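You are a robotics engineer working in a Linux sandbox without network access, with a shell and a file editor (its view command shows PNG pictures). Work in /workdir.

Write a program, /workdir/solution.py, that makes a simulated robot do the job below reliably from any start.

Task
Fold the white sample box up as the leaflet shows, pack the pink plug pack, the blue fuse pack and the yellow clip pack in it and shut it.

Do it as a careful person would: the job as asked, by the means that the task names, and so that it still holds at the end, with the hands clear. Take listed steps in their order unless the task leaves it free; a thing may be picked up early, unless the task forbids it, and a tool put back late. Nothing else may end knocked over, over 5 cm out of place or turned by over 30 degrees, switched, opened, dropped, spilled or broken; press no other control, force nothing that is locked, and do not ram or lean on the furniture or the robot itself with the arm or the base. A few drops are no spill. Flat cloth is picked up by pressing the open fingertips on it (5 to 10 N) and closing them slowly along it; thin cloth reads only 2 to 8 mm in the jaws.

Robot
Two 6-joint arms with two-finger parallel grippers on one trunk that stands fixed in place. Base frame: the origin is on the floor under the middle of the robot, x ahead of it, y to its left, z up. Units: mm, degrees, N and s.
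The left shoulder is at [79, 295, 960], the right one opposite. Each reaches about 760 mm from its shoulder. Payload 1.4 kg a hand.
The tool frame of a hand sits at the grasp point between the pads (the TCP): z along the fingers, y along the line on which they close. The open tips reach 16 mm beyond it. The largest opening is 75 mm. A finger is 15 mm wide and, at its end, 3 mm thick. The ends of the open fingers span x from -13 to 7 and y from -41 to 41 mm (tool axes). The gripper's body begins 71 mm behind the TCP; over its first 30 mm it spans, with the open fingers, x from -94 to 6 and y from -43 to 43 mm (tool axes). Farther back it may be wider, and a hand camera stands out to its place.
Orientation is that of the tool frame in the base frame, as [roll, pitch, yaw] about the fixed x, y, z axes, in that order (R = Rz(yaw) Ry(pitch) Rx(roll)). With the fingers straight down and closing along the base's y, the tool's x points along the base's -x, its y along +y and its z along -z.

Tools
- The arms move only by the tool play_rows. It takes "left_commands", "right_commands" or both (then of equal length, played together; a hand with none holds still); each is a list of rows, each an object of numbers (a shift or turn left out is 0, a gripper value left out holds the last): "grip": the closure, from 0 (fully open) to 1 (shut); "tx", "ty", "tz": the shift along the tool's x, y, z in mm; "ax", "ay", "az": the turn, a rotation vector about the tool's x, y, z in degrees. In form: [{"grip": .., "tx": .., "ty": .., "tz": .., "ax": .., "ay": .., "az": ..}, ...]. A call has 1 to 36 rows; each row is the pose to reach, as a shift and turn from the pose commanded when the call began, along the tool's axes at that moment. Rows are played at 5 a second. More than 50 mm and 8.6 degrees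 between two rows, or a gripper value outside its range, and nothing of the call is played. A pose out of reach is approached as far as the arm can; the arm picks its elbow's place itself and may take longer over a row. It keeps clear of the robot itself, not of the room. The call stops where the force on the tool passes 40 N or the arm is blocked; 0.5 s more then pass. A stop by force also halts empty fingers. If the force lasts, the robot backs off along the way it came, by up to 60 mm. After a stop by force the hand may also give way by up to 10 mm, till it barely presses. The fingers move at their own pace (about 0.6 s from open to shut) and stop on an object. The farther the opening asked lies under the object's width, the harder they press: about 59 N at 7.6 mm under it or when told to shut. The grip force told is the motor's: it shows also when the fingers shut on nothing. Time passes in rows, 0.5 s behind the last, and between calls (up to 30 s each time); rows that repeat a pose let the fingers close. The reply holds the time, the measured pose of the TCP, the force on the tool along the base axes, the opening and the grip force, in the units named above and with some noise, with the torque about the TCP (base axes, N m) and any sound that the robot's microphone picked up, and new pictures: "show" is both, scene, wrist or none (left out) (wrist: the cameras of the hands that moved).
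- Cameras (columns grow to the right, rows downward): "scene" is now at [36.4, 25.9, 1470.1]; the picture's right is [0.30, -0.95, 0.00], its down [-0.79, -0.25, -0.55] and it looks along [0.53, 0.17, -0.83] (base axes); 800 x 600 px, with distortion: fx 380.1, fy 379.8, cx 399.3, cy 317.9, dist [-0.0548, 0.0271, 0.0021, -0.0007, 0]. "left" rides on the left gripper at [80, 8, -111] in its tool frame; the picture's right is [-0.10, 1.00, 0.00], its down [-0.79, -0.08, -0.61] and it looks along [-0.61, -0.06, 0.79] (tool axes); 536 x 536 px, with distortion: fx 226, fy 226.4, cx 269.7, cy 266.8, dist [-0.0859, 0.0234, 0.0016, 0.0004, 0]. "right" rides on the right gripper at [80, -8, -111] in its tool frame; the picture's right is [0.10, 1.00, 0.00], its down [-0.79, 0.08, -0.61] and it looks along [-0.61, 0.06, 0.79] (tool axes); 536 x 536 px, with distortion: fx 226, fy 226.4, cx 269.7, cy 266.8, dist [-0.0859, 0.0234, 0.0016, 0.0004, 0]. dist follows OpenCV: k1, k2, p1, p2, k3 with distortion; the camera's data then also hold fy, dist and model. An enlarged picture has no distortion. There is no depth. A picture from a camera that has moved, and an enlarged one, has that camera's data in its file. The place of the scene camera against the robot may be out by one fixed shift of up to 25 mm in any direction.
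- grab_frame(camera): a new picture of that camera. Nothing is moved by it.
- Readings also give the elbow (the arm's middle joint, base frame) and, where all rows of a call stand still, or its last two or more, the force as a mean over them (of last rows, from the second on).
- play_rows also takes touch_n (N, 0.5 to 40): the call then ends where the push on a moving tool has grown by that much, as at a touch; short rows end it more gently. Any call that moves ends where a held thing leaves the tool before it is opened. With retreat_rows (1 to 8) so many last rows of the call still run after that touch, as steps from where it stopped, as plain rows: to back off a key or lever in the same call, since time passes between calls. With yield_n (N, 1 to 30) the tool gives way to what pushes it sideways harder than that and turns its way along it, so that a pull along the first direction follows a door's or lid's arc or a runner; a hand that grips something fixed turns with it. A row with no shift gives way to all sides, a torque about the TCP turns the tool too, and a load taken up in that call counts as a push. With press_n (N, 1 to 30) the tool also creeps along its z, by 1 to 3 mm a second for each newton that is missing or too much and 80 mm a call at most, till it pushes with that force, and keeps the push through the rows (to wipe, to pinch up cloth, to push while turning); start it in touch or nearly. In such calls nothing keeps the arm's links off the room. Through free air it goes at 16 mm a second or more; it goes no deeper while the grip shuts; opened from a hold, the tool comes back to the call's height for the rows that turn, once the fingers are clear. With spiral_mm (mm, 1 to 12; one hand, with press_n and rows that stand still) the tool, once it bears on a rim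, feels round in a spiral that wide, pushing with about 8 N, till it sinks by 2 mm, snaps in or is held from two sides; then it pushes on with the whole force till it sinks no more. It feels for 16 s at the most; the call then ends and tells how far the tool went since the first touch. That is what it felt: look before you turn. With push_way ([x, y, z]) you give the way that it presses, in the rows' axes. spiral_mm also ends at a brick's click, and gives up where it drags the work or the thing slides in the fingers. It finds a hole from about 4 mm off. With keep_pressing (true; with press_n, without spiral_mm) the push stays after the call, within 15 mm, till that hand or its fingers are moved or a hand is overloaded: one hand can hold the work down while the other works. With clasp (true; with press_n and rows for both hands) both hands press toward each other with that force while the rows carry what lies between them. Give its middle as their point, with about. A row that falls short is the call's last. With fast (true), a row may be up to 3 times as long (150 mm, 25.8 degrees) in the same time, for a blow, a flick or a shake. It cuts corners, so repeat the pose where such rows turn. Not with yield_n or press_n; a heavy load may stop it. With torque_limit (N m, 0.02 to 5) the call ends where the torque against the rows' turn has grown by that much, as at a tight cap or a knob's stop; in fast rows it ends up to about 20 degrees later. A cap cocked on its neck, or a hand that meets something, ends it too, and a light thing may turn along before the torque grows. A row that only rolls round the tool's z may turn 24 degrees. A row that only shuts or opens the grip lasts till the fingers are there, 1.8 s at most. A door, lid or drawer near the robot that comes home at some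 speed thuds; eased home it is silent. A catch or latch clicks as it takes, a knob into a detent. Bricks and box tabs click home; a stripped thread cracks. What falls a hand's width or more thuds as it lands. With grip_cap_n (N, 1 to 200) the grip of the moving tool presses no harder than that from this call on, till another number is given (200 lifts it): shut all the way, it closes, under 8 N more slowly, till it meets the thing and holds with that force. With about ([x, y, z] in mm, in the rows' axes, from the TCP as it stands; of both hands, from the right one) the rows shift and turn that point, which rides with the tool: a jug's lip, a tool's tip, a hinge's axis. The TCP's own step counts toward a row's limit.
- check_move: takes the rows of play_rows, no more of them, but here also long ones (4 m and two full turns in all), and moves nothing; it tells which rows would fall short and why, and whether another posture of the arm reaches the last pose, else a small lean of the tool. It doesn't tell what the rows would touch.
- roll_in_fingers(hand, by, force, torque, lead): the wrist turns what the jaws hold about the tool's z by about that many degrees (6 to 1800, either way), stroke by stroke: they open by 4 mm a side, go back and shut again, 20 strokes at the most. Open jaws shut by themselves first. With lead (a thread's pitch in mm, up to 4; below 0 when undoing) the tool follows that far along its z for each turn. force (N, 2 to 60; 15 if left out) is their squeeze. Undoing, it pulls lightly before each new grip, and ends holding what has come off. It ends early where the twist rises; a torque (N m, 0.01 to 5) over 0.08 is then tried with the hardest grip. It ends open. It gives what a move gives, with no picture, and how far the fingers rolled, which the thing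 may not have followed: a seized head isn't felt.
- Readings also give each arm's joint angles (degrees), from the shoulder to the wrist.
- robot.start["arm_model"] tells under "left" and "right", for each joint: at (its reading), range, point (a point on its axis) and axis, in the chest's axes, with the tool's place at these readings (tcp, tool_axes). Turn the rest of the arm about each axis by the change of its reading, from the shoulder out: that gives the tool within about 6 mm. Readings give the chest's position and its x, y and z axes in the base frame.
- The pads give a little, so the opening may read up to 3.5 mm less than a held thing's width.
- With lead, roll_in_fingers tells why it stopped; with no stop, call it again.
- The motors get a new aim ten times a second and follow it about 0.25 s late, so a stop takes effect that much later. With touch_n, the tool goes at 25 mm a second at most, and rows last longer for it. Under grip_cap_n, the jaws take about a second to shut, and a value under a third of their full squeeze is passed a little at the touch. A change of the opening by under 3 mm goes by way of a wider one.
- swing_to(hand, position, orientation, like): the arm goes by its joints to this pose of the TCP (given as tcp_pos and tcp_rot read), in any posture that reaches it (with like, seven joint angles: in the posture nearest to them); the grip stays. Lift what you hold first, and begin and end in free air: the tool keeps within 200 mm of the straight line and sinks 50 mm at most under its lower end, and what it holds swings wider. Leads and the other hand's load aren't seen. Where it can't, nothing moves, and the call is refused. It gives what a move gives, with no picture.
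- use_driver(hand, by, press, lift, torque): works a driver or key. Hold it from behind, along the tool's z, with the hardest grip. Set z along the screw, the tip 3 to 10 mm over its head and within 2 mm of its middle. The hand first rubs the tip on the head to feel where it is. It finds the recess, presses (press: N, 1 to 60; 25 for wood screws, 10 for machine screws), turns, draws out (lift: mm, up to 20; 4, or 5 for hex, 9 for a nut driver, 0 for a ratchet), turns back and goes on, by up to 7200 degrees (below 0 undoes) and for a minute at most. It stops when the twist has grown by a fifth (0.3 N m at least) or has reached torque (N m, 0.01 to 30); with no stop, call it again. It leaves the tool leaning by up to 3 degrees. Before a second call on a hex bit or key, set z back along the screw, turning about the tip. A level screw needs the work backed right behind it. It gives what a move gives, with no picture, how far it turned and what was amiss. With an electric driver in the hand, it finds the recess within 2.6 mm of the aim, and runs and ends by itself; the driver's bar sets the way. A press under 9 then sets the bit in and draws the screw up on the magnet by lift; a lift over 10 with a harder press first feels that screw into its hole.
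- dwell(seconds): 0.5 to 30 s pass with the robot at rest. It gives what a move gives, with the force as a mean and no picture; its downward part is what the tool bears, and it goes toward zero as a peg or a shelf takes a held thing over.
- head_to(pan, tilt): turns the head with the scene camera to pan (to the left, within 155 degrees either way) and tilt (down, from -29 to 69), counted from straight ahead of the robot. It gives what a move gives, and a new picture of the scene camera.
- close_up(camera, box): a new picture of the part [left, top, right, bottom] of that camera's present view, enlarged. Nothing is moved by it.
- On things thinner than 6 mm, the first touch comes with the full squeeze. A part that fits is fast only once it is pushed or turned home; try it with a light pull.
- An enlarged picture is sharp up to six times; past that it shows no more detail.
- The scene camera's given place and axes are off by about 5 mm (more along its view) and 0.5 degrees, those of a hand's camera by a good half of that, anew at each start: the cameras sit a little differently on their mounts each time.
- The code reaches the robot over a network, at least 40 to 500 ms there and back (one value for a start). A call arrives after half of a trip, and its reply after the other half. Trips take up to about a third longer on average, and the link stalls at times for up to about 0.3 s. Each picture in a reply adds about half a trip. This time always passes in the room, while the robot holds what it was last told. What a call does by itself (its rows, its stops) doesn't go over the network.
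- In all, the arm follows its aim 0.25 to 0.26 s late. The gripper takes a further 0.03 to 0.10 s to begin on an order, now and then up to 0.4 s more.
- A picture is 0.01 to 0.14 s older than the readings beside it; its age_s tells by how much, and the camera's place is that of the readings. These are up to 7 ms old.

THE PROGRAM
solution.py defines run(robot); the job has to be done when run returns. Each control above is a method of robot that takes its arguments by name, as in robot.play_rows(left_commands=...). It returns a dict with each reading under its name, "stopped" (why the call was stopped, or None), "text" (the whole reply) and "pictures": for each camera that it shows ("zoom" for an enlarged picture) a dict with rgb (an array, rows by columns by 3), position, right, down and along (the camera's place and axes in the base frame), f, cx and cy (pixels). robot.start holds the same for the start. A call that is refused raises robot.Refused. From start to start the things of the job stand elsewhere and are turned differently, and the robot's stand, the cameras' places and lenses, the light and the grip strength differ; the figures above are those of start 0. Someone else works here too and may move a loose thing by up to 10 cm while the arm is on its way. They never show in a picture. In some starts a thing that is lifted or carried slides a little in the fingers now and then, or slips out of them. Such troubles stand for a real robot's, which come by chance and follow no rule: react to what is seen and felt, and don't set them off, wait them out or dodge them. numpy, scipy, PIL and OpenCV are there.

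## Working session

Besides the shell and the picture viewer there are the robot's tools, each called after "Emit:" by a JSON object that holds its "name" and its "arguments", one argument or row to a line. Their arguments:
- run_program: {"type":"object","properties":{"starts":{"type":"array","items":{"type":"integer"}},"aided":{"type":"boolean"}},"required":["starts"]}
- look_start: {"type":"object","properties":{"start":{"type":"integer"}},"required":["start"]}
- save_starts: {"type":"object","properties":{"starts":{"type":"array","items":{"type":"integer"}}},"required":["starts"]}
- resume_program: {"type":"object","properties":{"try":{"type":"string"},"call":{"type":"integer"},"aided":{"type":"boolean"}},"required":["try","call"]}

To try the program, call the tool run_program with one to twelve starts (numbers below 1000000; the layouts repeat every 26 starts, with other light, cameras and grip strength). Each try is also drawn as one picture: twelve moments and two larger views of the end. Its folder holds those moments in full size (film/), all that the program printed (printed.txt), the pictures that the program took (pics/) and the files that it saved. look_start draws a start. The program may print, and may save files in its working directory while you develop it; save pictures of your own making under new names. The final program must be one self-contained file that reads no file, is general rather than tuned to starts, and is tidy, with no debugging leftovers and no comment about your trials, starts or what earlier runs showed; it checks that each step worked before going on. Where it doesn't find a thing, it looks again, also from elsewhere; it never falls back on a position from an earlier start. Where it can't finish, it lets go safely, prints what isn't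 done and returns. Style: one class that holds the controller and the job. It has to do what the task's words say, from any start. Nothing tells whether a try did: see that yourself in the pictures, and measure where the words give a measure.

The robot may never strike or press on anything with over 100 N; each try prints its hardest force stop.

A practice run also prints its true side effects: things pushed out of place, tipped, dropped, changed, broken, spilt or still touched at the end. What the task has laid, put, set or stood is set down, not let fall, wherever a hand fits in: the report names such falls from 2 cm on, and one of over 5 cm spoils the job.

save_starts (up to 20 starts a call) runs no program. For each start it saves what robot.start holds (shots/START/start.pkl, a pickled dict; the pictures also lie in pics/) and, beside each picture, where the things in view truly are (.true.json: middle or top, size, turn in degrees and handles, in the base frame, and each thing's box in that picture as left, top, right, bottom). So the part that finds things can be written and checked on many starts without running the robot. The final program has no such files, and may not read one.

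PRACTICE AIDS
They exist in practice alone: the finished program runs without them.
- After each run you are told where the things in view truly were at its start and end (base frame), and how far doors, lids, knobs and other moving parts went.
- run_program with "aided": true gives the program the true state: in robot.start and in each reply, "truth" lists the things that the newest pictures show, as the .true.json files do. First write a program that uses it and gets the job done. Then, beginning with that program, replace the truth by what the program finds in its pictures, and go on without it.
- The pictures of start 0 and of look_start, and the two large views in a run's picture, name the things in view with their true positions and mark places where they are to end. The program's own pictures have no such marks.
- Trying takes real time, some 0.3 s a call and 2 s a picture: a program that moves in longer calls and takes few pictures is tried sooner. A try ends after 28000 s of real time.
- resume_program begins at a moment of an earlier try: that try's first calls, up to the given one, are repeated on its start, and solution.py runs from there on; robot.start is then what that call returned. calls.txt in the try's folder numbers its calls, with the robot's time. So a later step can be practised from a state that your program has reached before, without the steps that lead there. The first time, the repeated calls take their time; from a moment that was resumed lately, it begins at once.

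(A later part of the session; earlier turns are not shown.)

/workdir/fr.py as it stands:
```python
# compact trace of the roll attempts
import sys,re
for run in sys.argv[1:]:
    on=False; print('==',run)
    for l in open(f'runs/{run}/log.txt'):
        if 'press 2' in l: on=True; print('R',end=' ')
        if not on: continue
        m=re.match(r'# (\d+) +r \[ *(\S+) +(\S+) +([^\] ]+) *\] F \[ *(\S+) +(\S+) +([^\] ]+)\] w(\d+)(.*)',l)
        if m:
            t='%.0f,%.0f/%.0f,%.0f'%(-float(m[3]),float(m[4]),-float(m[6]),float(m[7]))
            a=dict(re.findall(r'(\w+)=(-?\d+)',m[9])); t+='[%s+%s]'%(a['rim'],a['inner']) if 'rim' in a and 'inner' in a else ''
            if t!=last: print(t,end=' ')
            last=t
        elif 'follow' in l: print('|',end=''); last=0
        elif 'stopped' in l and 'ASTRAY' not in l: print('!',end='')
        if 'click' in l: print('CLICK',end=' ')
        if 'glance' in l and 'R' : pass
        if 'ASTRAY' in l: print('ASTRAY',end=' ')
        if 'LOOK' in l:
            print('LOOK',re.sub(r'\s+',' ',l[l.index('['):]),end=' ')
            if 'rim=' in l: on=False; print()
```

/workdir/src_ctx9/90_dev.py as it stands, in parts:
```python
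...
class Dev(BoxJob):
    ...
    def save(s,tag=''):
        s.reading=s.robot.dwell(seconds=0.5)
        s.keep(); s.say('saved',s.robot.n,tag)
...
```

```bash
cd /workdir; cp -r src src_ctx19; python3 fr.py 082_start213 082_start73 082_start74 082_start75 082_start67 082_start217 082_start211 082_start219 082_start210 082_start209 082_start212 | cut -c1-900
```

```text
== 082_start213
R |105,49/0,-0 95,53/1,-0 86,57/2,0 71,59/3,1 |66,63/4,-1 |62,62/3,2 ASTRAY LOOK [-5.7 3.1 0.7] front=48 rim=12  
R |105,44/2,1 96,48/0,-0 86,53/1,1 72,55/3,1 |65,64/3,2 ASTRAY LOOK [-6.3 3.3 0.8] front=49 rim=12  
R |106,40/0,0 96,45/1,-0 86,50/2,-0 73,52/1,1 |82,49/-0,0 77,49/4,-0 |84,49/-0,-1 71,57/4,0 |63,63/3,1 ASTRAY LOOK [-6.8 3.8 0.9] front=50 rim=12  
R |106,37/1,0 96,42/1,0 86,47/3,-1 74,49/3,0 |82,50/-2,0 74,49/2,1 |83,49/-1,-1 75,50/2,-0 |83,49/-0,-1 74,52/2,-0 |67,61/3,1 |63,62/4,2 ASTRAY LOOK [-7.4 4.5 1.3] front=50 rim=12  
R |106,35/1,1 96,39/2,1 87,43/3,1 75,45/4,2 |83,44/0,-1 76,46/3,0 |84,44/-1,-1 75,46/1,-0 |84,45/-1,-2 75,46/3,-0 ASTRAY LOOK [-6.5 7.5 3.1] front=50 rim=12  
R |105,38/1,1 96,42/2,1 86,47/1,0 73,49/3,0 |84,48/1,-1 73,49/3,1 |82,49/-0,-1 75,50/1,-1 |83,48/0,1 76,50/1,-1 ASTRAY LOOK [-6.8 8.4 3.6] front=50 rim=12  
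R |106,39/2,0 96,43/1,1 87,49/1,0 73,51/2,1 |81,49/-1,0 76,50/3,-2 |82,50/0,0 71,57/3,1 |64,63/3,1 ASTRAY LOOK [-7.5 8.7 3.7] front=50 rim=12  
R |105,37/0,0 95,42/2,2 85,47/1,1 73,48/6,2 |82,49/-0,-0 73,49/2,0 |82,49/-0,0 74,49/3,-0 |84,49/-1,-1 74,51/1,-1 |71,55/4,1 |65,59/4,-0 |62,58/8,2 |60,57/6,4 |57,53/7,6 |57,49/3,8 |51,35/2,8 |51,32/0,6 |50,37/2,-2 !51,36/1,1 52,29/0,6 54,9/-2,6 54,8/-0,7 55,4/1,7 51,5/3,7 51,5/0,6 51,6/0,5 51,6/1,4 |!52,8/-2,1 55,7/2,1 59,7/-1,1 58,9/1,0 57,26/1,0 |58,25/-2,-0 59,20/0,16 58,19/1,18 59,19/2,19 |59,19/1,18 58,24/-1,4 54,21/1,0 51,66/0,-0 LOOK [-9.1 9.9 4.3] front=90 rim=90  
== 082_start73
R LOOK [-31.6 7.8 2.1]  |106,44/-0,1 97,50/0,-0 86,54/4,-0 71,55/3,0 |69,56/4,2 |67,54/5,2 |65,54/7,5 |64,53/7,6 |62,51/7,10 |62,50/7,13 |62,49/8,16 |59,46/7,16 |61,44/3,17 |61,42/4,21 |60,46/4,12 |47,55/2,2 49,50/1,11 54,34/-1,8 53,18/-1,5 50,4/-1,4 51,3/-1,7 51,3/-1,6 51,4/-1,4 51,4/-1,3 |53,6/1,2 59,6/-0,1 59,8/0,0 58,22/1,-1 |59,24/0,-0 CLICK 57,15/0,14 58,2/-0,14 58,1/-0,16 |57,2/0,12 60,6/0,-2 58,11/0,-0 49,65/0,-1 |57,60/-1,1 57,61/-0,0 57,55/-0,0 57,52/-0,0 56,52/-1,0 56,50/-1,3 55,46/-0,14 55,43/-0,19 58,62/1,-0 LOOK [-28.5 7.1 2.5] front=91 rim=82  
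== 082_start74
R |106,45/0,1 96,51/0,-0 85,55/3,0 71,59/3,-1 |66,60/7,1 |65,59/6,2 |63,58/7,2 |61,57/6,4 |59,55/5,5 |56,51/5,6 |55,44/3,8 |56,39/0,8 |55,39/2,8 |49,47/2,-1 54,33/-2,4 56,28/-1,7 55,27/0,7 50,3/0,3 49,3/-0,3 50,3/-3,3 50,4/-1,1 50,4/-2,0 |!54,5/1,-2 55,10/1,-0 56,10/-3,0 58,10/2,-0 59,18/1,-0 57,25/-4,-1 |56,24/-2,0 CLICK 58,19/-1,15 61,1/-1,18 60,1/1,20 |59,2/1,12 57,4/4,-3 55,13/1,0 50,62/1,-0 |56,60/-4,-1 55,54/-1,1 56,52/-4,-0 58,47/-0,4 59,46/0,12 62,43/1,23 57,60/-1,-1 LOOK [-32.1 7.6 0.1] front=91 rim=87  
== 082_start75
R |106,47/2,0 95,52/2,0 86,56/2,1 72,58/4,0 |70,58/3,1 |65,59/8,2 |63,58/3,4 |61,56/5,6 |59,52/7,5 |57,46/-0,8 |55,40/-2,9 |53,39/2,8 |51,45/3,-1 55,32/0,5 57,22/-2,6 56,11/-0,6 54,5/2,6 52,5/2,4 52,5/2,5 52,5/3,3 52,6/4,3 |!60,7/-2,1 55,10/1,-0 CLICK 60,10/-2,1 57,12/3,0 60,22/0,0 56,28/1,0 |59,27/-1,1 60,11/0,12 61,2/0,14 61,3/1,16 |61,3/-0,13 60,6/5,-0 54,16/-1,-1 49,67/3,-1 |55,63/-3,0 56,62/-1,0 55,56/0,0 57,52/0,0 57,53/1,-1 58,50/-2,4 58,46/-1,13 58,45/0,17 54,64/2,-1 LOOK [-4.8 2.3 0.5] front=91 rim=88  
== 082_start67
R LOOK [-45.4 -16.2 -18.5]  |105,47/2,0 95,52/1,0 85,56/1,0 69,58/1,0 |66,58/4,3 |63,57/5,3 |60,54/4,6 |57,50/4,6 |57,44/2,8 |57,44/2,9 |57,43/4,11 |49,42/3,-0 51,32/1,7 !52,34/-3,1 !51,26/-1,8 51,9/-1,5 49,3/-2,7 49,3/-1,6 49,3/-2,5 49,3/-3,4 49,4/-3,3 |49,5/1,-0 55,6/-1,0 55,10/-1,0 58,22/-0,-1 |54,24/0,-0 CLICK 56,9/-0,13 57,1/-1,15 56,1/-2,16 |54,2/-1,14 55,4/2,-1 56,8/1,-0 52,62/1,-0 |54,59/2,-1 56,62/0,-0 56,51/2,-0 57,50/-2,1 58,49/1,-1 58,50/-0,0 59,48/-2,2 59,45/0,13 59,43/1,16 57,57/2,-1 LOOK [-43.4 -11. -18.2] front=89 rim=80  
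== 082_start217
R LOOK [-77.7 -6.2 -2.5]  |106,44/0,-0 105,45/0,-1 95,50/0,-1 84,56/1,-0 70,58/2,-0 |65,58/4,4 |65,58/4,3 |62,57/4,6 |58,53/5,5 |58,51/3,6 |55,44/3,9 |55,42/4,11 |47,39/3,-0 !50,42/0,1 48,34/1,7 51,10/-0,8 52,6/-0,8 49,2/1,7 50,4/-0,7 50,3/-1,6 50,4/-2,5 50,4/-1,3 |51,6/-0,2 57,6/-1,2 57,8/1,1 57,25/-2,0 |57,19/-1,-0 CLICK 56,13/0,15 57,5/0,16 57,1/-0,16 |55,1/-1,14 57,6/1,0 56,7/-1,-0 47,68/1,0 |53,55/-1,0 57,63/0,-1 57,62/-0,0 58,50/-1,2 57,52/1,-0 57,50/-2,5 56,45/-1,13 56,44/-0,17 57,62/2,0 LOOK [-78.9 -4.9 -2.2] front=91 rim=72  
== 082_start211
R |105,46/1,-0 94,48/1,-0 86,53/-0,-0 70,61/0,0 |63,60/3,1 |62,58/4,3 |60,58/3,4 |58,55/5,6 |54,48/3,7 |55,45/2,9 |55,43/2,11 |55,43/2,10 |47,43/3,0 !50,40/0,8 50,35/1,8 52,9/-2,7 52,8/-1,7 49,4/-0,7 50,4/-1,7 50,4/-2,6 50,4/-2,5 50,5/-3,4 |!55,7/-1,3 55,11/0,0 58,11/0,0 58,11/0,-0 58,24/-2,-0 |58,27/0,-0 58,23/-1,19 58,22/0,21 58,21/-0,22 |57,22/1,20 58,26/-0,6 56,18/1,0 50,66/2,-1 LOOK [-30.4 3.2 0.6] front=91 rim=72  
== 082_start219
R |106,46/1,0 96,51/1,-0 86,56/2,0 72,58/2,1 |68,60/3,1 |65,60/4,2 |63,59/4,3 |61,56/6,6 |58,52/4,6 |57,45/4,8 |58,43/3,10 |50,41/2,-1 54,34/1,7 57,23/-1,7 56,13/-0,6 52,5/2,6 52,5/2,7 52,6/1,5 52,6/2,5 52,6/2,4 |54,7/-2,0 60,7/0,-0 59,9/1,0 57,24/-0,-1 |59,24/-1,-0 61,21/-0,18 61,21/1,21 61,21/3,22 |61,21/1,20 58,23/-2,4 56,24/2,0 50,66/0,-1 LOOK [-14.8 3.6 -0.1] front=55 rim=48  
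R |117,28/1,-1 95,37/1,1 81,42/1,0 68,48/2,-1 56,50/2,0 49,49/5,-2 50,44/4,-0 53,32/2,3 |50,35/3,-2 53,13/3,3 54,5/2,4 55,5/2,6 54,5/1,4 55,5/1,4 55,5/-1,3 |!56,6/2,1 56,7/-0,-0 60,7/-1,0 58,7/1,0 58,23/-1,0 |59,24/-0,-0 60,22/0,17 61,21/1,21 60,20/1,22 |60,21/1,18 59,23/4,3 53,21/2,-0 49,64/-3,-0 LOOK [-13.7 3.8 0.9] front=90 rim=90  
== 082_start210
R LOOK [-14.2 2.4 1.2]  |105,45/-1,-0 96,46/2,0 85,52/2,-1 70,59/1,1 |65,58/4,0 |64,58/2,4 |63,57/5,3 |60,56/6,6 |56,51/5,6 |55,48/2,7 |54,40/1,9 |54,40/2,8 |48,40/2,-1 52,30/1,6 55,28/0,8 53,19/-0,6 50,2/-0,3 50,2/-1,3 50,2/-1,2 51,2/0,1 51,2/-0,-0 |53,4/-1,-0 58,4/-0,0 59,5/-0,-0 57,23/-1,0 |59,24/-0,0 CLICK 59,20/-0,17 60,4/-1,20 61,-2/-0,24 |59,2/1,11 59,4/1,-4 57,12/1,-0 50,65/-0,-1 |55,59/3,-0 57,61/1,-1 56,61/0,0 56,61/1,-0 57,51/-1,-0 56,46/1,4 57,44/1,13 59,41/-1,25 58,61/-1,-1 LOOK [-16. 2.1 1.1] front=90 rim=74  
== 082_start209
R LOOK [-48. 6.1 1.4]  |105,48/1,0 96,49/1,-1 85,54/1,-1 72,59/2,0 |64,59/4,2 |62,57/5,4 |59,55/7,6 |56,51/3,7 |56,47/1,8 |56,44/2,11 |50,36/1,8 |48,41/3,-0 !48,39/2,10 49,36/-1,7 53,33/-1,10 52,13/-2,6 49,4/-0,6 49,4/-0,7 50,4/-2,6 50,4/-3,5 50,4/-2,3 |!54,6/-1,1 56,9/1,0 56,8/-2,1 57,9/1,0 58,21/-1,0 |56,22/-1,-0 CLICK 57,13/-1,13 57,3/-1,14 57,3/0,16 |56,4/-0,14 56,7/-4,0 57,11/0,-1 50,64/-1,-1 |57,58/1,-1 57,59/0,-0 55,60/1,-0 57,62/-1,0 56,57/0,1 57,54/-0,-0 57,49/0,4 58,47/0,14 59,46/1,19 56,60/1,1 LOOK [-49. 9. 1.9] front=91 rim=80  
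== 082_start212
R LOOK [-41.1 11.8 1. ]  |106,46/1,-1 96,51/2,0 85,56/1,-1 71,57/3,1 |66,58/4,1 |66,58/2,3 |64,57/5,3 |62,55/6,5 |60,53/4,8 |58,49/4,9 |51,38/-2,8 |51,36/1,8 |50,31/1,-3 !52,30/1,1 !52,29/-1,-0 53,26/-1,5 56,15/-2,6 54,7/-0,7 52,4/1,7 52,5/1,8 52,5/1,6 52,5/1,5 52,5/1,4 |!55,6/-1,2 56,7/2,1 59,7/-0,2 57,12/0,0 59,25/-2,-2 |57,26/-1,0 CLICK 59,18/-0,15 59,15/0,16 59,10/1,15 |59,10/0,16 58,15/-2,1 56,20/0,0 50,66/-1,0 |56,62/2,-1 56,58/-2,0 57,55/-2,0 58,50/1,5 57,47/0,14 58,45/1,16 56,67/-4,-1 LOOK [-43.2 12.7 1.3] front=91 rim=80  
```

```bash
cd /workdir; grep 'LOOK\|ASTRAY' runs/082_start217/log.txt | cut -c1-200 | tail -32; sed -n 1,162p src/90_dev.py | head -90
```

```text
# 347 LOOK t959/1123/153 0.77 0.68 c0.49 [-82.2  -5.  -21.5] NW=95 
# 355 LOOK t986/1170/160 0.74 0.67 c0.58 [-82.4  -4.9 -21.3] FW=2 
# 365 LOOK t1014/1211/166 0.74 0.68 c0.58 [-81.6  -5.  -21.5] FW=2 
# 374 LOOK t1039/1261/174 0.74 0.67 c0.58 [-81.6  -5.  -21.6] FW=9 
# 382 LOOK t1066/1299/181 0.7 0.68 c0.59 [-92.2  -8.8 -16.1] FW=32 
# 392 LOOK t1100/1345/189 0.71 0.64 c0.59 [-94.3  -8.5 -14.6] FW=92 
# 400 LOOK t1129/1385/197 0.71 0.61 c0.64 [-94.   -7.5 -14.6] flap=7 
# 408 LOOK t1158/1446/206 0.71 0.61 c0.63 [-94.7  -9.1 -14.6] flap=37 
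# 418 LOOK t1189/1496/214 0.7 0.61 c0.63 [-94.7  -8.3 -14.7] flap=52 
# 426 LOOK t1215/1533/219 0.68  [-87.7 -25.1 -14.5]  
# 430   ASTRAY Astray the pink plug pack is not where it was
# 432 LOOK t1259/1680/254 0.69  [-87.7 -25.1 -14.5]  
# 449 LOOK t1312/1773/278 0.69  [-87.7 -25.1 -14.5]  
# 465 LOOK t1342/1818/283 0.67  [-87.7 -25.1 -14.5]  
# 482 LOOK t1378/1873/291 0.62 0.64  [-87.9 -25.  -14.6]  
# 503 LOOK t1415/1922/298 0.54 0.57  [-88.  -25.3 -14.7]  
# 516 LOOK t1436/1952/305 0.55 0.56  [-88.  -25.3 -14.7]  
# 557 LOOK t1506/2049/322 0.67 0.28 c0.42 [-86.4 -28.9 -15.3] back=13 lid=47 
# 593 LOOK t1604/2147/327 0.66 0.21 c0.35 [-85.8 -30.9 -15.4] back=36 lid=47 
# 599 LOOK t1621/2167/332 0.46 0.5  [-85.8 -30.9 -15.4]  
# 628   ASTRAY Astray something was in the left hand's way
# 634 LOOK t1680/2248/354 0.56 0.54 0.29 c0.21 [-85.4 -33.1 -15.5] back=36 lid=47 
# 667   ASTRAY Astray something was in the left hand's way
# 673 LOOK t1759/2338/373 0.65 0.6 0.46 c0.27 [-84.6 -35.5 -16.3] back=44 lid=40 
# 708   ASTRAY Astray something was in the left hand's way
# 714 LOOK t1836/2429/395 0.66 0.62 0.42 c0.22 [-85.3 -37.8 -16.4] back=40 lid=43 
# 742   ASTRAY Astray something was in the left hand's way
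# 748 LOOK t1911/2515/413 0.64 0.6 0.48 c0.32 [-83.7 -36.4 -16.9] back=40 lid=44 
# 782   ASTRAY Astray something was in the left hand's way
# 788 LOOK t1986/2597/436 0.61 0.56 0.25 c0.32 [-78.6 -40.5 -22.2] back=40 lid=44 
# 824   ASTRAY Astray something was in the left hand's way
# 830 LOOK t2069/2673/451 0.62 0.58 0.25 c0.29 [-77.2 -41.5 -23.3] back=44 lid=40 
import pickle, base64, time
np.set_printoptions(precision=1,suppress=True,linewidth=200)
TN={'':'floor','front wall':'front','wall top':'rim','inner wall':'inner','back wall':'back','lid':'lid','lid flap':'flap'}
for a,b in (('left','near'),('right','far')):
    TN.update({a+' side':b+' side',a+' front ear':b+' front ear',a+' back ear':b+' back ear',a+' lid wing':b+' wing'})
def short(n): return ''.join(w[0] for w in n.split()).upper() if ' ' in n else n
class Spy:
    def __init__(s,r,n=0): s.r=r; s.n=n; s.start=r.start; s.Refused=r.Refused; s.truth={}; s.fresh={}; s.log=open('log.txt','w'); s.calls=[]
    def __getattr__(s,k):
        f=getattr(s.r,k)
        def g(**kw):
            s.n+=1
            r=f(**kw)
            for t in r.get('truth') or []:
                n=t['name']
                if n.startswith('white sample box') and n[17:] in TN: n=TN[n[17:]]
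                s.truth[n]=t
            if r.get('truth'): s.fresh={TN.get(t['name'][17:]):t for t in r['truth'] if t['name'].startswith('white sample box')}
            odd=[l for l in r['text'].split('\n') if not l.startswith(('left_','right_','clock','chest','head')) and 'joints allow' not in l and 'stops so far' not in l and 'an f, cx' not in l]
            print(s.n,k,r.get('clock'),[ (np.array(r[h+'_wrist_force']).tolist(),r[h+'_gripper_width']) for h in HANDS if h+'_wrist_force' in r],odd,r.get('stopped') or '',file=s.log,flush=True)
            for c,p in (r.get('pictures') or {}).items(): p['call']=s.n
            return r
        return g
class Dev(BoxJob):
    verbose=False; cheat=False; t0=time.time(); c0=time.process_time()
    shown=['front','rim','inner','near front ear','far front ear','near side','far side']
    def __init__(s,robot,state=None):
        s.aided=robot.start.get('truth') is not None
        if state:
            s.__dict__.update(pickle.loads(base64.b64decode(state))); s.robot=Spy(robot,s.ncall); s.reading=s.saved_reading
            if 'scene' in s.__dict__: s.lens={**OLD_LENS,'scene':s.__dict__.pop('scene')}
            for k,v in dict(set_down=set(),clicks=0,stops=0,presses_home=0,lid_flush=False,rim_turned=False,rim_drop=0,setbacks=0,unsure=set(),holder=None,leaflet=pose([170,0,0]),packs={}).items(): s.__dict__.setdefault(k,v)
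            for c,p in s.lens.items(): p['rgb']=np.zeros((600,800,3) if c=='scene' else (536,536,3),np.uint8)
            s.aided=True
        else: super().__init__(Spy(robot))
    def state(s):
        d={k:v for k,v in s.__dict__.items() if k not in('robot','reading','verbose','cheat','shown','views') and not callable(v)}
        d['saved_reading']={k:v for k,v in s.reading.items() if k not in('pictures','truth','text','arm_model')}; d['ncall']=s.robot.n
        d['lens']={c:{k:v for k,v in p.items() if k!='rgb' and isinstance(k,str)} for c,p in s.lens.items()}
        return d
    def keep(s):
        with open('states.pkl','ab') as f: pickle.dump((s.robot.n,pickle.dumps(s.state())),f)
    def move(s,*a,**k):
        r=super().move(*a,**k); s.keep()
        if s.verbose: s.trace(a[0])
        return r
    def say(s,*a): print('#',*a,file=s.robot.log,flush=True)
    def trace(s,h):
        if DRY: return
        f={}
        if s.aided and s.verbose>1: s.robot.grab_frame(camera=h); f=s.robot.fresh
        s.say(s.robot.n,'   ',h[0],s.tip(h),'F',s.force(h).round(),'w%.0f'%s.reading[h+'_gripper_width'],' '.join(f"{short(n)}={f[n]['now']:.0f}" for n in s.shown if n in f),'tilt %s'%f['floor']['tilt'] if f.get('floor',{}).get('tilt',0)>1 else '')
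    def true_box(s):
        f=s.robot.fresh; ang={**s.angle,**{n:t['now'] for n,t in f.items() if n and 'now' in t}}
        names=[n for n in f if n and 'centre' in f[n] and 'wing' not in n and n!='inner']
        if len(names)<3: return None
        mid=lambda n:(np.min(PANELS[n][3],0)+np.max(PANELS[n][3],0))/2
        a=np.array([apply(s.panel_pose(n,ang),[*mid(n),1.5]) for n in names])[:,:2]; b=np.array([f[n]['centre'] for n in names])[:,:2]
        za=(a-a.mean(0))@[1,1j]; zb=(b-b.mean(0))@[1,1j]; yaw=np.degrees(np.angle((zb*za.conj()).sum())); R=turn('z',yaw)
        return pose([*(b.mean(0)-R[:2,:2]@a.mean(0)),750],R)
    def spot_box(s,camera,*a):
        r=super().spot_box(camera,*a); s.views.append((camera,(r[2][0].get('call'),r[2][1],inv(s.box0)@s.box@r[1],round(float(r[0]),2)))); return r
    def read_angles(s,views,*panels):
        if DRY:
            n=panels[0]
            s.clicks+=2*(s.angle['front']>80)
            if len(panels)==1 or ' ear' in n: s.angle[n]=min({'rim':10,'flap':58}.get(n,90),s.angle[n]+(45 if ' ear' not in n else 90))
        else: super().read_angles(views,*panels)
    clear=0
    def look(s,*panels):
        s.verbose=False; s.clear_hands(); s.views=[]; s.box0=s.box; before=pickle.dumps(s.state()); T={}; note=''
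        try: super().look(*panels)
        finally:
            if s.aided and not DRY and panels:
                for c in ('scene','left','right'):
                    s.robot.grab_frame(camera=c); T.update({n:t['now'] for n,t in s.robot.fresh.items() if n and 'now' in t})
                    if all(n in T for n in panels+('inner',)*('rim' in panels)): break
                if 'rim' in T and 'inner' in T: note='(%.0f+%.0f)'%(T['rim'],T['inner'])*('rim' in panels); T['rim']=(T['rim']+T['inner'])/2
                else: T.pop('rim',0)
                T.pop('inner',0)
            with open('looks.pkl','ab') as f: pickle.dump(dict(n=s.robot.n,state=before,panels=panels,views=s.views,truth=T,got=dict(s.angle)),f)
        s.say(s.robot.n,'LOOK t%.0f/%.0f/%.0f'%(s.reading['clock'],time.time()-s.t0,time.process_time()-s.c0),*[v and v[3] for _,v in s.views],'c%.2f'%s.clear*bool(panels),to_step(s.box)[[0,1,5]],' '.join(f'{short(n)}={a:.0f}'+(f'/{T[n]:.0f}' if n in T else '') for n,a in s.angle.items() if n in panels or abs(a-T.get(n,a))>6),note)
        for n in panels:
            if abs(s.angle[n]-T.get(n,s.angle[n]))>9: s.say("  MISREAD",n)
        s.keep()
    def fit_box(s,view,reach,*a,**k):
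        s.score=1
        if DRY: return pose(),1
        r=super().fit_box(view,reach,*a,**k); s.score=r[1]
        if view[0].get('on hand'): s.say(s.robot.n,'  glance %.2f'%r[1],to_step(r[0])[[0,1,5]])
```

```bash
cd /workdir; ls runs | grep '^08[01]' | tr '\n' ' '; python3 fr.py $(ls runs | grep '^081_start[0-9]*$') | cut -c1-260; diff src_ctx18/50_front.py src/50_front.py
```

```text
080_start13 080_start14 080_start15 080_start16 080_start17 080_start18 080_start19 080_start20 080_start21 080_start22 080_start23 080_start24 081_start156 081_start165 081_start25 081_start39 081_start40 081_start41 081_start42 081_start43 081_start47 081_start48 081_start49 081_start50 == 081_start156
R LOOK [-64.9 -91.3 9.9]  |104,44/3,0 95,49/2,-1 85,53/3,-1 72,56/3,0 |70,56/4,2 |67,56/6,2 |66,55/5,4 |64,54/9,5 |61,51/9,6 |60,47/4,9 |59,42/5,9 |60,41/3,13 |60,42/4,10 |49,45/2,-0 53,31/-0,5 55,24/-2,7 55,14/-2,4 53,3/-1,4 52,3/-1,4 52,3/1,3 52,3/-1,2 53,3/
== 081_start165
R |107,45/1,1 95,46/0,0 86,52/1,-0 70,60/2,0 |64,59/5,3 |62,58/2,5 |59,55/4,6 |55,51/3,7 |55,46/1,7 |54,44/1,10 |54,43/3,10 |!49,42/3,-1 47,43/3,0 !48,37/1,7 48,34/0,8 51,31/-1,10 52,9/-2,5 50,3/-0,6 50,3/0,7 50,4/-2,5 50,4/-1,4 50,4/-1,3 |50,6/-1,2 56,6/-1,1 
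== 081_start25
R |107,43/0,0 96,49/1,-0 85,54/1,0 70,56/3,1 |68,56/5,0 |65,56/4,4 |64,54/4,4 |62,52/6,7 |61,49/6,10 |52,36/2,8 |52,34/1,7 |50,33/2,-3 !52,28/1,0 53,26/-1,4 56,14/-2,5 54,6/-1,5 52,4/-1,6 52,4/-0,6 52,4/-1,4 52,5/-0,3 |54,6/0,-0 59,6/1,0 57,6/0,-1 56,18/0,-1 5
== 081_start39
R LOOK [-29.8 0.7 1.9]  |105,43/0,1 104,45/-0,0 95,48/1,-0 84,53/2,-2 71,56/2,0 |67,57/4,2 |66,56/3,3 |65,56/5,4 |64,55/6,5 |60,53/4,7 |56,47/5,7 |56,41/4,10 |56,41/3,10 |48,39/2,-1 52,30/0,5 !51,32/-0,3 54,20/-2,5 53,8/-2,4 52,3/0,4 52,3/0,5 52,3/1,3 52,3/-0,
== 081_start40
R LOOK [-91.4 16.5 3.7]  |105,47/1,0 97,49/2,0 85,56/1,-1 71,59/4,1 |66,59/4,1 |65,58/1,3 |63,57/5,5 |61,55/7,6 |59,53/4,7 |56,48/2,9 |56,41/1,10 |56,41/3,9 |48,42/2,-0 51,31/-1,5 54,27/-2,8 55,14/-2,5 52,5/1,6 52,5/-1,5 52,5/-2,5 |52,7/-2,1 58,7/0,0 57,12/2,-
== 081_start41
R LOOK [-82. -24.2 -1.2]  |104,44/0,-0 94,49/0,-0 84,54/1,-1 71,56/2,-0 |67,53/4,2 |70,47/4,2 |68,47/6,4 |68,46/6,5 |67,45/6,9 |66,45/8,12 |66,44/7,13 |65,44/9,16 |66,43/8,20 |66,43/9,21 |66,43/8,21 |69,45/4,11 |67,48/6,2 66,44/7,13 64,44/8,16 63,44/9,19 64,50
R LOOK [-81.9 -22.1 -1. ]  |117,27/1,-1 92,38/-1,1 80,42/2,0 69,45/2,-1 51,50/2,0 52,50/1,-0 54,50/1,0 54,51/0,1 46,50/4,0 49,49/4,3 50,46/3,9 |46,50/4,3 46,46/3,12 51,33/-0,10 !51,27/-1,11 !51,25/-0,0 !51,25/-1,-1 !50,22/0,-1 |51,21/0,2 53,21/0,3 52,21/-0,2 5
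R LOOK [-82. -18.9 -0.2]  |115,30/1,-1 92,34/1,1 78,42/1,-1 71,45/1,-1 57,48/2,0 46,47/3,1 48,41/2,1 49,38/2,5 |47,36/4,-1 !48,36/-1,2 !48,33/3,8 !48,29/2,6 !47,27/-0,-1 46,16/0,6 50,15/-1,8 50,14/-1,9 50,13/-1,10 |48,15/0,0 54,16/-0,3 55,15/0,0 57,22/1,-0 57,
R LOOK [-65.9 -12.3 1.4]  |116,30/-0,0 92,35/2,-1 79,42/1,-1 69,44/0,0 54,48/3,-0 54,48/1,-0 55,52/0,1 56,51/0,2 47,46/4,0 48,38/3,2 50,24/1,3 |47,20/4,-3 48,6/3,3 52,4/1,6 53,3/-1,8 53,4/-1,7 54,4/-1,5 54,4/-1,4 |!52,5/-1,2 54,5/-0,2 58,6/-0,2 57,9/-0,0 58,21
== 081_start42
R |104,44/2,1 94,50/1,-0 84,54/3,-0 71,57/3,-0 |69,57/3,2 |66,56/5,2 |64,55/8,3 |63,54/5,5 |61,52/4,6 |58,47/3,8 |57,40/1,10 |58,40/4,10 |50,46/2,-1 54,33/-1,5 55,26/-1,7 54,20/-1,6 50,3/2,3 50,3/0,4 |54,4/-0,-2 59,4/0,-1 56,9/2,-0 58,22/-0,-1 |59,24/2,-0 CLIC
== 081_start43
R |103,47/1,2 95,52/2,0 86,55/2,-1 72,57/2,1 |69,58/6,1 |67,57/8,2 |66,57/8,4 |63,55/7,5 |60,51/5,7 |60,48/3,7 |60,42/3,11 |60,43/4,10 |50,46/2,-0 56,33/0,5 57,28/-1,8 56,12/-1,4 49,6/1,4 49,6/3,4 |!56,10/-3,1 56,8/2,-0 59,8/-1,0 57,11/2,0 60,21/0,-0 56,28/2,-
== 081_start47
R LOOK [-24.8 15.8 1.3]  |106,44/1,-1 98,49/2,-1 87,54/1,0 71,56/1,1 |66,55/4,2 |64,54/4,7 |63,53/3,6 |61,52/4,8 |60,50/4,12 |58,47/4,12 |58,45/3,13 |57,41/2,15 |56,44/3,11 |44,55/2,1 48,49/1,11 52,48/1,14 52,46/2,17 49,11/-1,3 50,4/-2,5 50,4/-2,3 50,4/-2,1 |5
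== 081_start48
R |105,43/2,1 95,49/2,0 86,54/3,-1 72,58/5,2 |66,59/6,-0 |64,59/1,3 |62,57/5,3 |60,55/2,5 |58,52/6,7 |56,48/5,8 |55,41/1,7 |52,36/0,6 |48,48/1,-1 54,35/-0,4 !51,33/-3,6 !49,33/-3,6 !47,33/-2,6 53,30/-4,4 54,21/-2,5 50,4/-1,3 48,3/-1,4 49,4/-3,3 49,4/-4,2 50,4/
== 081_start49
R |107,45/2,1 96,52/1,-0 86,56/3,-1 72,58/4,1 |68,59/2,2 |66,58/5,3 |65,56/5,6 |63,54/7,7 |61,52/5,8 |58,45/2,9 |!51,38/1,2 ASTRAY LOOK [-19.4 11.4 0.6] front=55 rim=30  
R |117,29/1,1 95,39/2,1 82,46/4,2 67,52/2,-1 55,53/3,0 55,52/2,1 56,51/1,1 50,50/4,-2 49,48/4,2 50,45/5,6 |48,51/5,1 42,49/3,10 43,49/0,12 44,49/-1,13 44,48/0,15 43,48/1,16 43,47/2,18 ASTRAY LOOK [-20.1 13.5 1.7] front=51 rim=36  
R |118,31/2,2 93,41/2,0 82,46/1,0 66,51/1,-1 57,51/4,0 50,52/6,-1 49,48/5,2 50,46/2,5 |30,63/2,1 25,30/-0,3 31,19/-4,4 30,17/-6,5 30,16/-2,5 28,14/-3,6 ASTRAY LOOK [-20.5 15.5 3.1] front=53 rim=48  
R |117,30/0,1 92,41/2,0 80,47/3,1 70,48/3,0 57,52/3,0 56,52/2,1 57,52/3,1 49,50/6,-1 50,46/5,1 52,41/4,6 !ASTRAY !== 081_start50
R |104,46/1,0 95,50/2,-1 85,54/3,1 72,56/2,0 |69,56/5,1 |67,56/5,2 |65,55/4,4 |64,54/5,6 |60,50/9,5 |59,46/4,8 |58,40/2,10 |58,40/4,11 |49,43/1,-0 !51,33/-1,5 52,33/0,5 53,27/-2,7 53,23/-0,7 53,5/-0,4 52,2/0,2 52,2/-0,2 52,2/0,2 52,2/0,1 |52,4/-1,0 57,4/-2,-0 
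42a43
>                     aim = self.eased(hand, aim)
52a54,58
>     def eased(self, hand, aim):
>         """A hand's aim after a stop: somewhat nearer if the arm was so far from it that it counted as blocked."""
>         blocked = hand + " hand): the arm was blocked" in self.reading["stopped"]
>         return aim @ from_step(0.15 * blocked * to_step(inv(self.box @ aim) @ self.where(hand)))
> 
56c62
<         Card that slides between the fingers stops both arms, and so does a holding hand that is too far from its aim.
---
>         Card that slides between the fingers stops both arms, and so does a hand that is too far from its aim.
59,61c65
<             if hand + " hand): the arm was blocked" in self.reading["stopped"]:
<                 aim = aim @ from_step(0.12 * to_step(inv(self.box @ aim) @ self.where(hand)))
<             elif "left the tool" not in self.reading["stopped"]:
---
>             if not any(why in self.reading["stopped"] for why in ("left the tool", "was blocked")):
62a67
>             aim = self.eased(hand, aim)
89c94
<     def push_over(self, way):
---
>     def push_over(self, way, stand):
92,93c97,98
<         The push keeps square to the lever from the rim's crease, as a steeper one would slide off; on a short lever it is
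<         flatter, so that the fingertip slides up. On too long a lever, the inner crease would bend instead.
---
>         The push keeps nearly square to the lever from the rim's crease. A fingertip that slides down is set anew, by the
>         last rows that stood the wall up, and then pushes flatter. On too long a lever, the inner crease would bend instead.
95,96c100,101
<         pivot, force, last = apply(self.straddling(way, [AT_RIM])[0][0], (0, 0, TIP)), 4.0, 0.0
<         for _ in range(16):
---
>         pivot, force, last, flatter = apply(self.straddling(way, [AT_RIM])[0][0], (0, 0, TIP)), 4.0, 0.0, 0.12
>         for _ in range(20):
99c104,108
<             if short > 7.5 or (short < -8.5 and lean < np.radians(50)):
---
>             if short > 3.5 and lean < np.radians(62) and flatter < 0.35:
>                 stand, flatter = [(row[0], row[1] + 1.5, *row[2:]) for row in stand[-2:]], flatter + 0.1
>                 self.follow(way, stand)
>                 continue
>             if short > 6.5 or (short < -8.5 and lean < np.radians(50)):
101c110
<             if lean > np.radians(70 if force == RIM_PUSH else 84):
---
>             if lean > np.radians(70 if force == RIM_PUSH else 82):
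103c112
<                 return self.follow(way, KEEP_OVER)
---
>                 return
105c114
<             slope = np.clip(lean + 0.04 - 0.06 * max(short, 0), 0.22, np.arccos(2.2 / force))
---
>             slope = np.clip(lean + 0.04 - flatter * np.cos(lean) - 0.06 * max(short, 0), 0.22, np.arccos(2.2 / force))
111,112c120,121
<     def roll_front(self):
<         """Roll the front wall's end over the ears and down into the box, till its tabs click into their slots.
---
>     def roll_over(self, way):
>         """Stand the front wall up and turn its end over the ears; returns the rows that take the end down into the box.
116a126,143
>         bent = self.bent("rim")
>         down = FORK_DOWN if bent > 86 else TUCK
>         self.press_ears(["far back ear", "near back ear"], 16)
>         if self.rim_turned or bent > 52:
>             self.begin(way, FORK, self.travel, grip_cap_n=40)
>         else:
>             drop = self.rim_drop + np.interp(bent, (18, 28), (0, 3))
>             stand, down = [(out, up - drop, *rest) for out, up, *rest in STAND_WALL], TUCK
>             self.begin(way, stand, self.travel, grip_cap_n=40)
>             self.push_over(way, stand)
>         if down is TUCK:
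>             self.follow(way, KEEP_OVER)
>         self.angle.update({"near side": 88, "far side": 88, "near front ear": 90, "far front ear": 90}, front=90, rim=90)
>         self.hold_floor(way, down, self.travel)
>         return down
> 
>     def roll_front(self):
>         """Roll the front wall's end over the ears and down into the box, till its tabs click into their slots."""
119,136c146,157
<         if caught:
<             self.hold_floor(way, ASTRIDE, self.approach)
<             self.begin(way, ASTRIDE, self.travel, grip_cap_n=40)
<         else:
<             drop = self.rim_drop + np.interp(self.bent("rim"), (18, 28), (0, 3))
<             over, down = [(out, up - drop, *rest) for out, up, *rest in STAND_WALL], TUCK
<             if self.rim_turned or self.bent("rim") > 52:
<                 over, down = FORK, FORK_DOWN
<             self.press_ears(["far back ear", "near back ear"], 16)
<             self.begin(way, over, self.travel, grip_cap_n=40)
<             if down is TUCK:
<                 self.push_over(way)
<             self.angle.update({"near side": 88, "far side": 88, "near front ear": 90, "far front ear": 90}, front=90, rim=90)
<             self.hold_floor(way, down, self.travel)
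<             self.follow(way, down)
<         self.follow(way, SQUEEZE)
<         self.follow(way, PULL_DOWN, grip_cap_n=13)
<         self.follow(way, LEAVE_WALL, grip_cap_n=40)
---
>         try:
>             if caught:
>                 self.hold_floor(way, ASTRIDE, self.approach)
>                 self.begin(way, ASTRIDE, self.travel, grip_cap_n=40)
>             else:
>                 self.follow(way, self.roll_over(way))
>             self.follow(way, SQUEEZE)
>             self.follow(way, PULL_DOWN, grip_cap_n=13)
>             self.follow(way, LEAVE_WALL, grip_cap_n=40)
>         except Astray:
>             self.move("right", [inv(self.box) @ self.where("right")], opening=CLEAR_OF_WALL, rest=4, grip_cap_n=40)
>             raise
```

```bash
cd /workdir; ls runs/082_start217 runs/082_start217/film; ls runs/082_start217/pics | tail -40 | tr '\n' ' '; awk '$2>=516 && $2<=634' runs/082_start217/log.txt | grep '^#' | cut -c1-110 | head -110
```

```text
runs/082_start217:
calls.txt
film
film.png
log.txt
looks.pkl
pics
printed.txt
solution.py
states.pkl

runs/082_start217/film:
00_0s.png
01_54s.png
02_103s.png
03_182s.png
04_310s.png
05_493s.png
06_688s.png
07_945s.png
08_1171s.png
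09_1466s.png
10_1717s.png
11_2074s.png
698_right.json 698_right.png 731_zoom.json 731_zoom.png 732_zoom.json 732_zoom.png 733_zoom.json 733_zoom.png 739_right.json 739_right.png 773_zoom.json 773_zoom.png 774_zoom.json 774_zoom.png 775_zoom.json 775_zoom.png 777_right.json 777_right.png 808_zoom.json 808_zoom.png 809_zoom.json 809_zoom.png 810_zoom.json 810_zoom.png 814_right.json 814_right.png 848_zoom.json 848_zoom.png 849_zoom.json 849_zoom.png 850_zoom.json 850_zoom.png 858_right.json 858_right.png 891_zoom.json 891_zoom.png 892_zoom.json 892_zoom.png 893_zoom.json 893_zoom.png # 516 LOOK t1436/1952/305 0.55 0.56  [-88.  -25.3 -14.7]  
# 522     r [  8.  -57.3  61.4] F [-1. -0.  1.] w27  
# 523     r [  6.9 -58.6  57.3] F [-1. -1.  1.] w27  
# 524     r [  5.2 -58.1  25.4] F [-3. -1.  2.] w27  
# 525     r [  4.9 -58.6  26.7] F [-1. -0. -0.] w27  
# 526     r [  6.6 -58.4  29.2] F [-1. -1. -1.] w27  
# 527     r [  6.8 -59.   29. ] F [1. 1. 1.] w9  
# 528     r [  9.9 -67.3  38. ] F [ 2.  0. -1.] w9  
# 531     l [  4.7 243.   10.4] F [0. 2. 0.] w0  
# 532     l [  5.8 190.9  14.7] F [ 2.  1. -1.] w0  
# 533     l [  6.8 181.8  51.2] F [ 1.  1. -0.] w0  
# 534     r [  8.  -63.5  30.1] F [-4. -3.  0.] w9  
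# 535     r [  7.9 -62.7  30.2] F [-1. -3. -0.] w9  
# 536     r [  6.9 -61.3  29.7] F [ 2. -1. -0.] w9  
# 537     r [  6.3 -60.5  29.3] F [ 2. -1.  0.] w9  
# 538     r [  3.4 -59.3  24.2] F [ 3. -1. 15.] w9  
# 539     l [  6.3 161.9  79. ] F [ 1.  2. -2.] w0  
# 540     l [  5.5 137.9  95.5] F [ 1.  2. -2.] w0  
# 541     l [  4.4 104.2 101.4] F [ 1.  2. -0.] w0  
# 542     l [  3.7  71.4 103.5] F [-0.  2.  0.] w0  
# 543     l [  3.3  56.6 103. ] F [-2.  5.  4.] w0  
# 544     l [  3.5  51.2 103.2] F [-3.  5.  4.] w0  
# 545     l [  5.6 109.7  94.5] F [ 1.  1. -0.] w0  
# 546     l [  3.7 148.2  71.1] F [-0.  0.  0.] w0  
# 547     l [  4.4 201.6  55.8] F [-2. -2.  0.] w0  
# 548     r [  9.1 -63.4  30.8] F [ 1.  0. -1.] w9  
# 549     r [  7.8 -60.5  30.8] F [ 1. -0. -1.] w27  
# 550     r [  7.  -57.6  31.4] F [ 2.  1. -0.] w27  
# 551     r [  6.1 -56.9  52.9] F [ 0. -1. -0.] w27  
# 552     r [  6.8 -56.3  56.3] F [ 1.  1. -1.] w27  
# 553     r [  6.5 -59.2  63.8] F [-0. -0. -0.] w27  
# 557   glance 0.11 [-23.4  -0.3  -9.4]
# 557   glance 0.28 [ 4.8 -5.8  1.9]
# 557   glance 0.14 [-22.6  -7.4  -6.6]
# 557 LOOK t1506/2049/322 0.67 0.28 c0.42 [-86.4 -28.9 -15.3] back=13 lid=47 
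# 559   glance 0.54 [-1.4 -0.7 -0.2]
# 560     r [  5.1 -56.5  55. ] F [-1.  0.  0.] w27  
# 561     r [  5.5 -59.5  29.8] F [-3. -2. -1.] w27  
# 562     r [  6.  -58.5  29.2] F [1. 1. 1.] w9  
# 563     r [  8.8 -68.7  36.7] F [ 4.  2. -1.] w9  
# 565     l [  5.3 141.   13.9] F [-1. -1.  1.] w0  
# 566     l [ 2.6 89.  12.5] F [-1.  1. -0.] w0  
# 567     l [ 8.6 79.2 34.6] F [ 1.  1. -1.] w0  
# 568     r [ 10.6 -58.9  40.1] F [ 1. -1.  1.] w9  
# 569     r [ 10.7 -55.7  35.1] F [ 2. -0.  2.] w9  
# 570     r [ 10.6 -54.8  32.9] F [3. 1. 1.] w9  
# 571     r [  9.6 -55.2  31.9] F [2. 0. 2.] w9  
# 572     r [  6.6 -55.5  22.8] F [-2. -1. 16.] w9  
# 573     l [ 9.5 76.7 35.4] F [ 0.  4. -4.] w0  
# 574     l [ 9.4 77.1 34.4] F [ 2.  3. -3.] w0  
# 575     l [ 9.2 78.7 32.4] F [ 1.  3. -2.] w0  
# 576     l [ 9.2 79.1 31.8] F [ 1.  1. -3.] w0  
# 577     l [ 8.4 76.6 31.8] F [ 1.  4. -0.] w0  
# 578     l [ 5.8 67.7 28.6] F [ 1.  5. -0.] w0  
# 579     l [ 5.4 66.1 29.1] F [ 2.  4. -2.] w0  
# 580     l [ 5.1 64.6 29.4] F [ 1.  3. -3.] w0  
# 581     l [ 2.3 64.9 31.4] F [ 1.  3. -3.] w0  
# 582     l [  4.1 101.8  21.3] F [0. 0. 0.] w0  
# 583     l [  8.  200.8  40.7] F [-0. -0.  0.] w0  
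# 584     r [  8.5 -61.5  31.7] F [-2. -1. -0.] w9  
# 585     r [  7.8 -59.3  32.2] F [-0. -1. -1.] w27  
# 586     r [  5.7 -60.4  52.8] F [ 3.  1. -1.] w27  
# 587     r [  5.1 -59.5  52.6] F [-3. -2. -1.] w27  
# 588     r [  5.5 -58.6  54.1] F [-2.  0. -2.] w27  
# 589     r [  6.7 -60.9  62.2] F [-4. -2. -1.] w27  
# 593   glance 0.21 [-23.1  -4.7  -7.7]
# 593   glance 0.09 [-32.2 -10.1  -5.2]
# 593   glance 0.07 [-24.6   2.4  -9.9]
# 593 LOOK t1604/2147/327 0.66 0.21 c0.35 [-85.8 -30.9 -15.4] back=36 lid=47 
# 596   glance 0.44 [-2.3 -0.6  0.3]
# 599 LOOK t1621/2167/332 0.46 0.5  [-85.8 -30.9 -15.4]  
# 603     r [  7.3 -58.2  53.5] F [-3. -2.  0.] w27  
# 604     r [  6.4 -58.9  32.2] F [ 1. -0.  0.] w27  
# 605     r [  7.  -59.8  30.1] F [-2. -1.  1.] w9  
# 606     r [  7.  -59.8  30. ] F [-1. -1.  0.] w9  
# 607     r [  3.5 -58.2  24.8] F [-5. -2. 16.] w9  
# 610     l [  4.8 174.3  58.1] F [ 1. -0.  0.] w0  
# 611     l [  4.2 147.3  91.4] F [-0. -0. -0.] w0  
# 612     l [  5.9 112.4 119.7] F [-3.  1. -1.] w0  
# 613     l [  6.7  67.9 129.3] F [-0.  0. -1.] w0  
# 614     l [  6.   32.5 121.7] F [1. 1. 2.] w0  
# 615     r [  5.8 -55.7  30.9] F [-5. -4.  0.] w9  
# 616     r [  8.7 -48.5  35. ] F [-1. -1.  0.] w24  
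# 617     r [  5.1 -48.   39.2] F [ 2.  1. -0.] w28  
# 618     r [  5.6 -45.5  49. ] F [ 2.  1. -0.] w38  
# 619     r [  6.2 -51.3  53.9] F [ 0. -1. -0.] w36  
# 620     r [  5.9 -56.   46.8] F [ 1. -0.  1.] w22  
# 621     l [  6.9   7.  130.5] F [-4.  4.  6.] w0  
# 622     l [  6.9   6.1 128.6] F [-0.  4.  7.] w0  
# 623     l [  7.4   5.2 126.7] F [-0.  4.  9.] w0  
# 624     l [  7.7   5.8 123.5] F [-0.  5.  9.] w0  
# 625     l [  8.6   3.  117. ] F [-2. 10. 16.] w0  
# 626     l [  8.9  -0.4 114.4] F [-3. 10. 15.] w0  
# 627     l [  8.9  -5.5 114.6] F [-2.  9. 15.] w0  
# 628     l [  9.  -10.2 115.3] F [-0.  8. 14.] w0  
# 628   ASTRAY Astray something was in the left hand's way
# 634   glance 0.29 [-25.3 -10.7  -6.2]
# 634   glance 0.26 [18.3 -4.9  7.3]
# 634   glance 0.13 [-22.6   4.   -5.6]
# 634 LOOK t1680/2248/354 0.56 0.54 0.29 c0.21 [-85.4 -33.1 -15.5] back=36 lid=47 
```

```bash
cd /workdir; ls runs/082_start217/pics | grep png | awk -F_ '$1>520' | tr '\n' ' '; python3 -c "
from PIL import Image
im=Image.open('runs/082_start217/film.png'); print(im.size)
"
```

```text
521_zoom.png 522_zoom.png 524_right.png 529_right.png 536_zoom.png 537_zoom.png 538_zoom.png 539_zoom.png 542_right.png 548_right.png 558_zoom.png 559_zoom.png 560_zoom.png 561_zoom.png 562_zoom.png 563_zoom.png 569_right.png 571_zoom.png 572_zoom.png 613_zoom.png 614_zoom.png 616_right.png 650_zoom.png 651_zoom.png 654_right.png 656_zoom.png 657_zoom.png 691_zoom.png 692_zoom.png 693_zoom.png 698_right.png 731_zoom.png 732_zoom.png 733_zoom.png 739_right.png 773_zoom.png 774_zoom.png 775_zoom.png 777_right.png 808_zoom.png 809_zoom.png 810_zoom.png 814_right.png 848_zoom.png 849_zoom.png 850_zoom.png 858_right.png 891_zoom.png 892_zoom.png 893_zoom.png (1280, 1000)
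```

View /workdir/runs/082_start217/film.png

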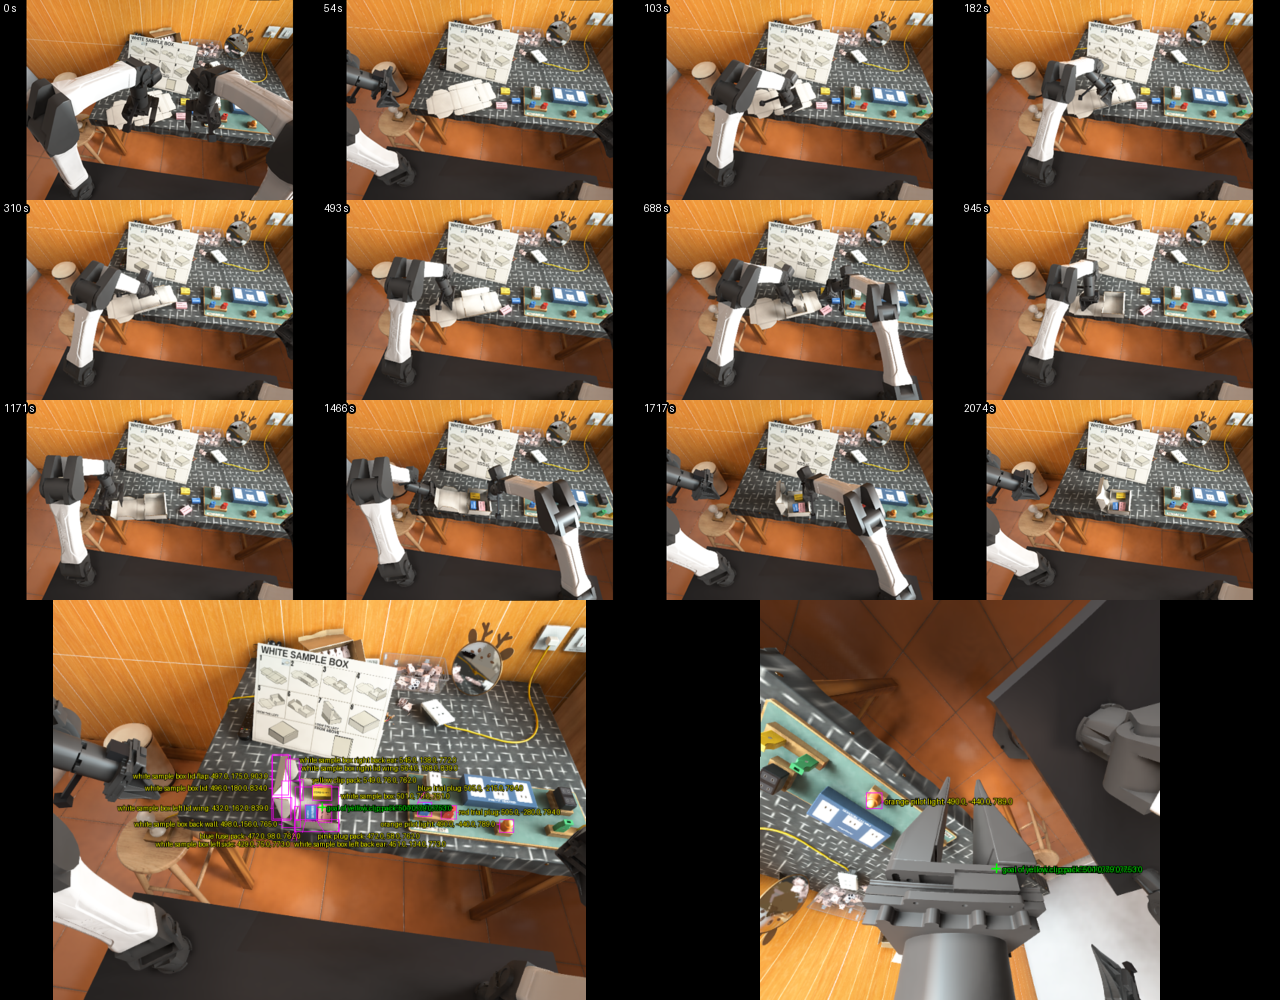

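```bash
cd /workdir; python3 -c "
from PIL import Image
fs=['572','613','614','650','651','654_right','692','693','698_right','893','858_right','892']
ims=[Image.open('runs/082_start217/pics/%s.png'%(f if '_' in f else f+'_zoom')).convert('RGB') for f in fs]
W=Image.new('RGB',(4*480,3*420))
for k,im in enumerate(ims):
    im.thumbnail((480,420)); W.paste(im,((k%4)*480,(k//4)*420))
W.save('/tmp/m.png')
"
```

```text
(no output)
```

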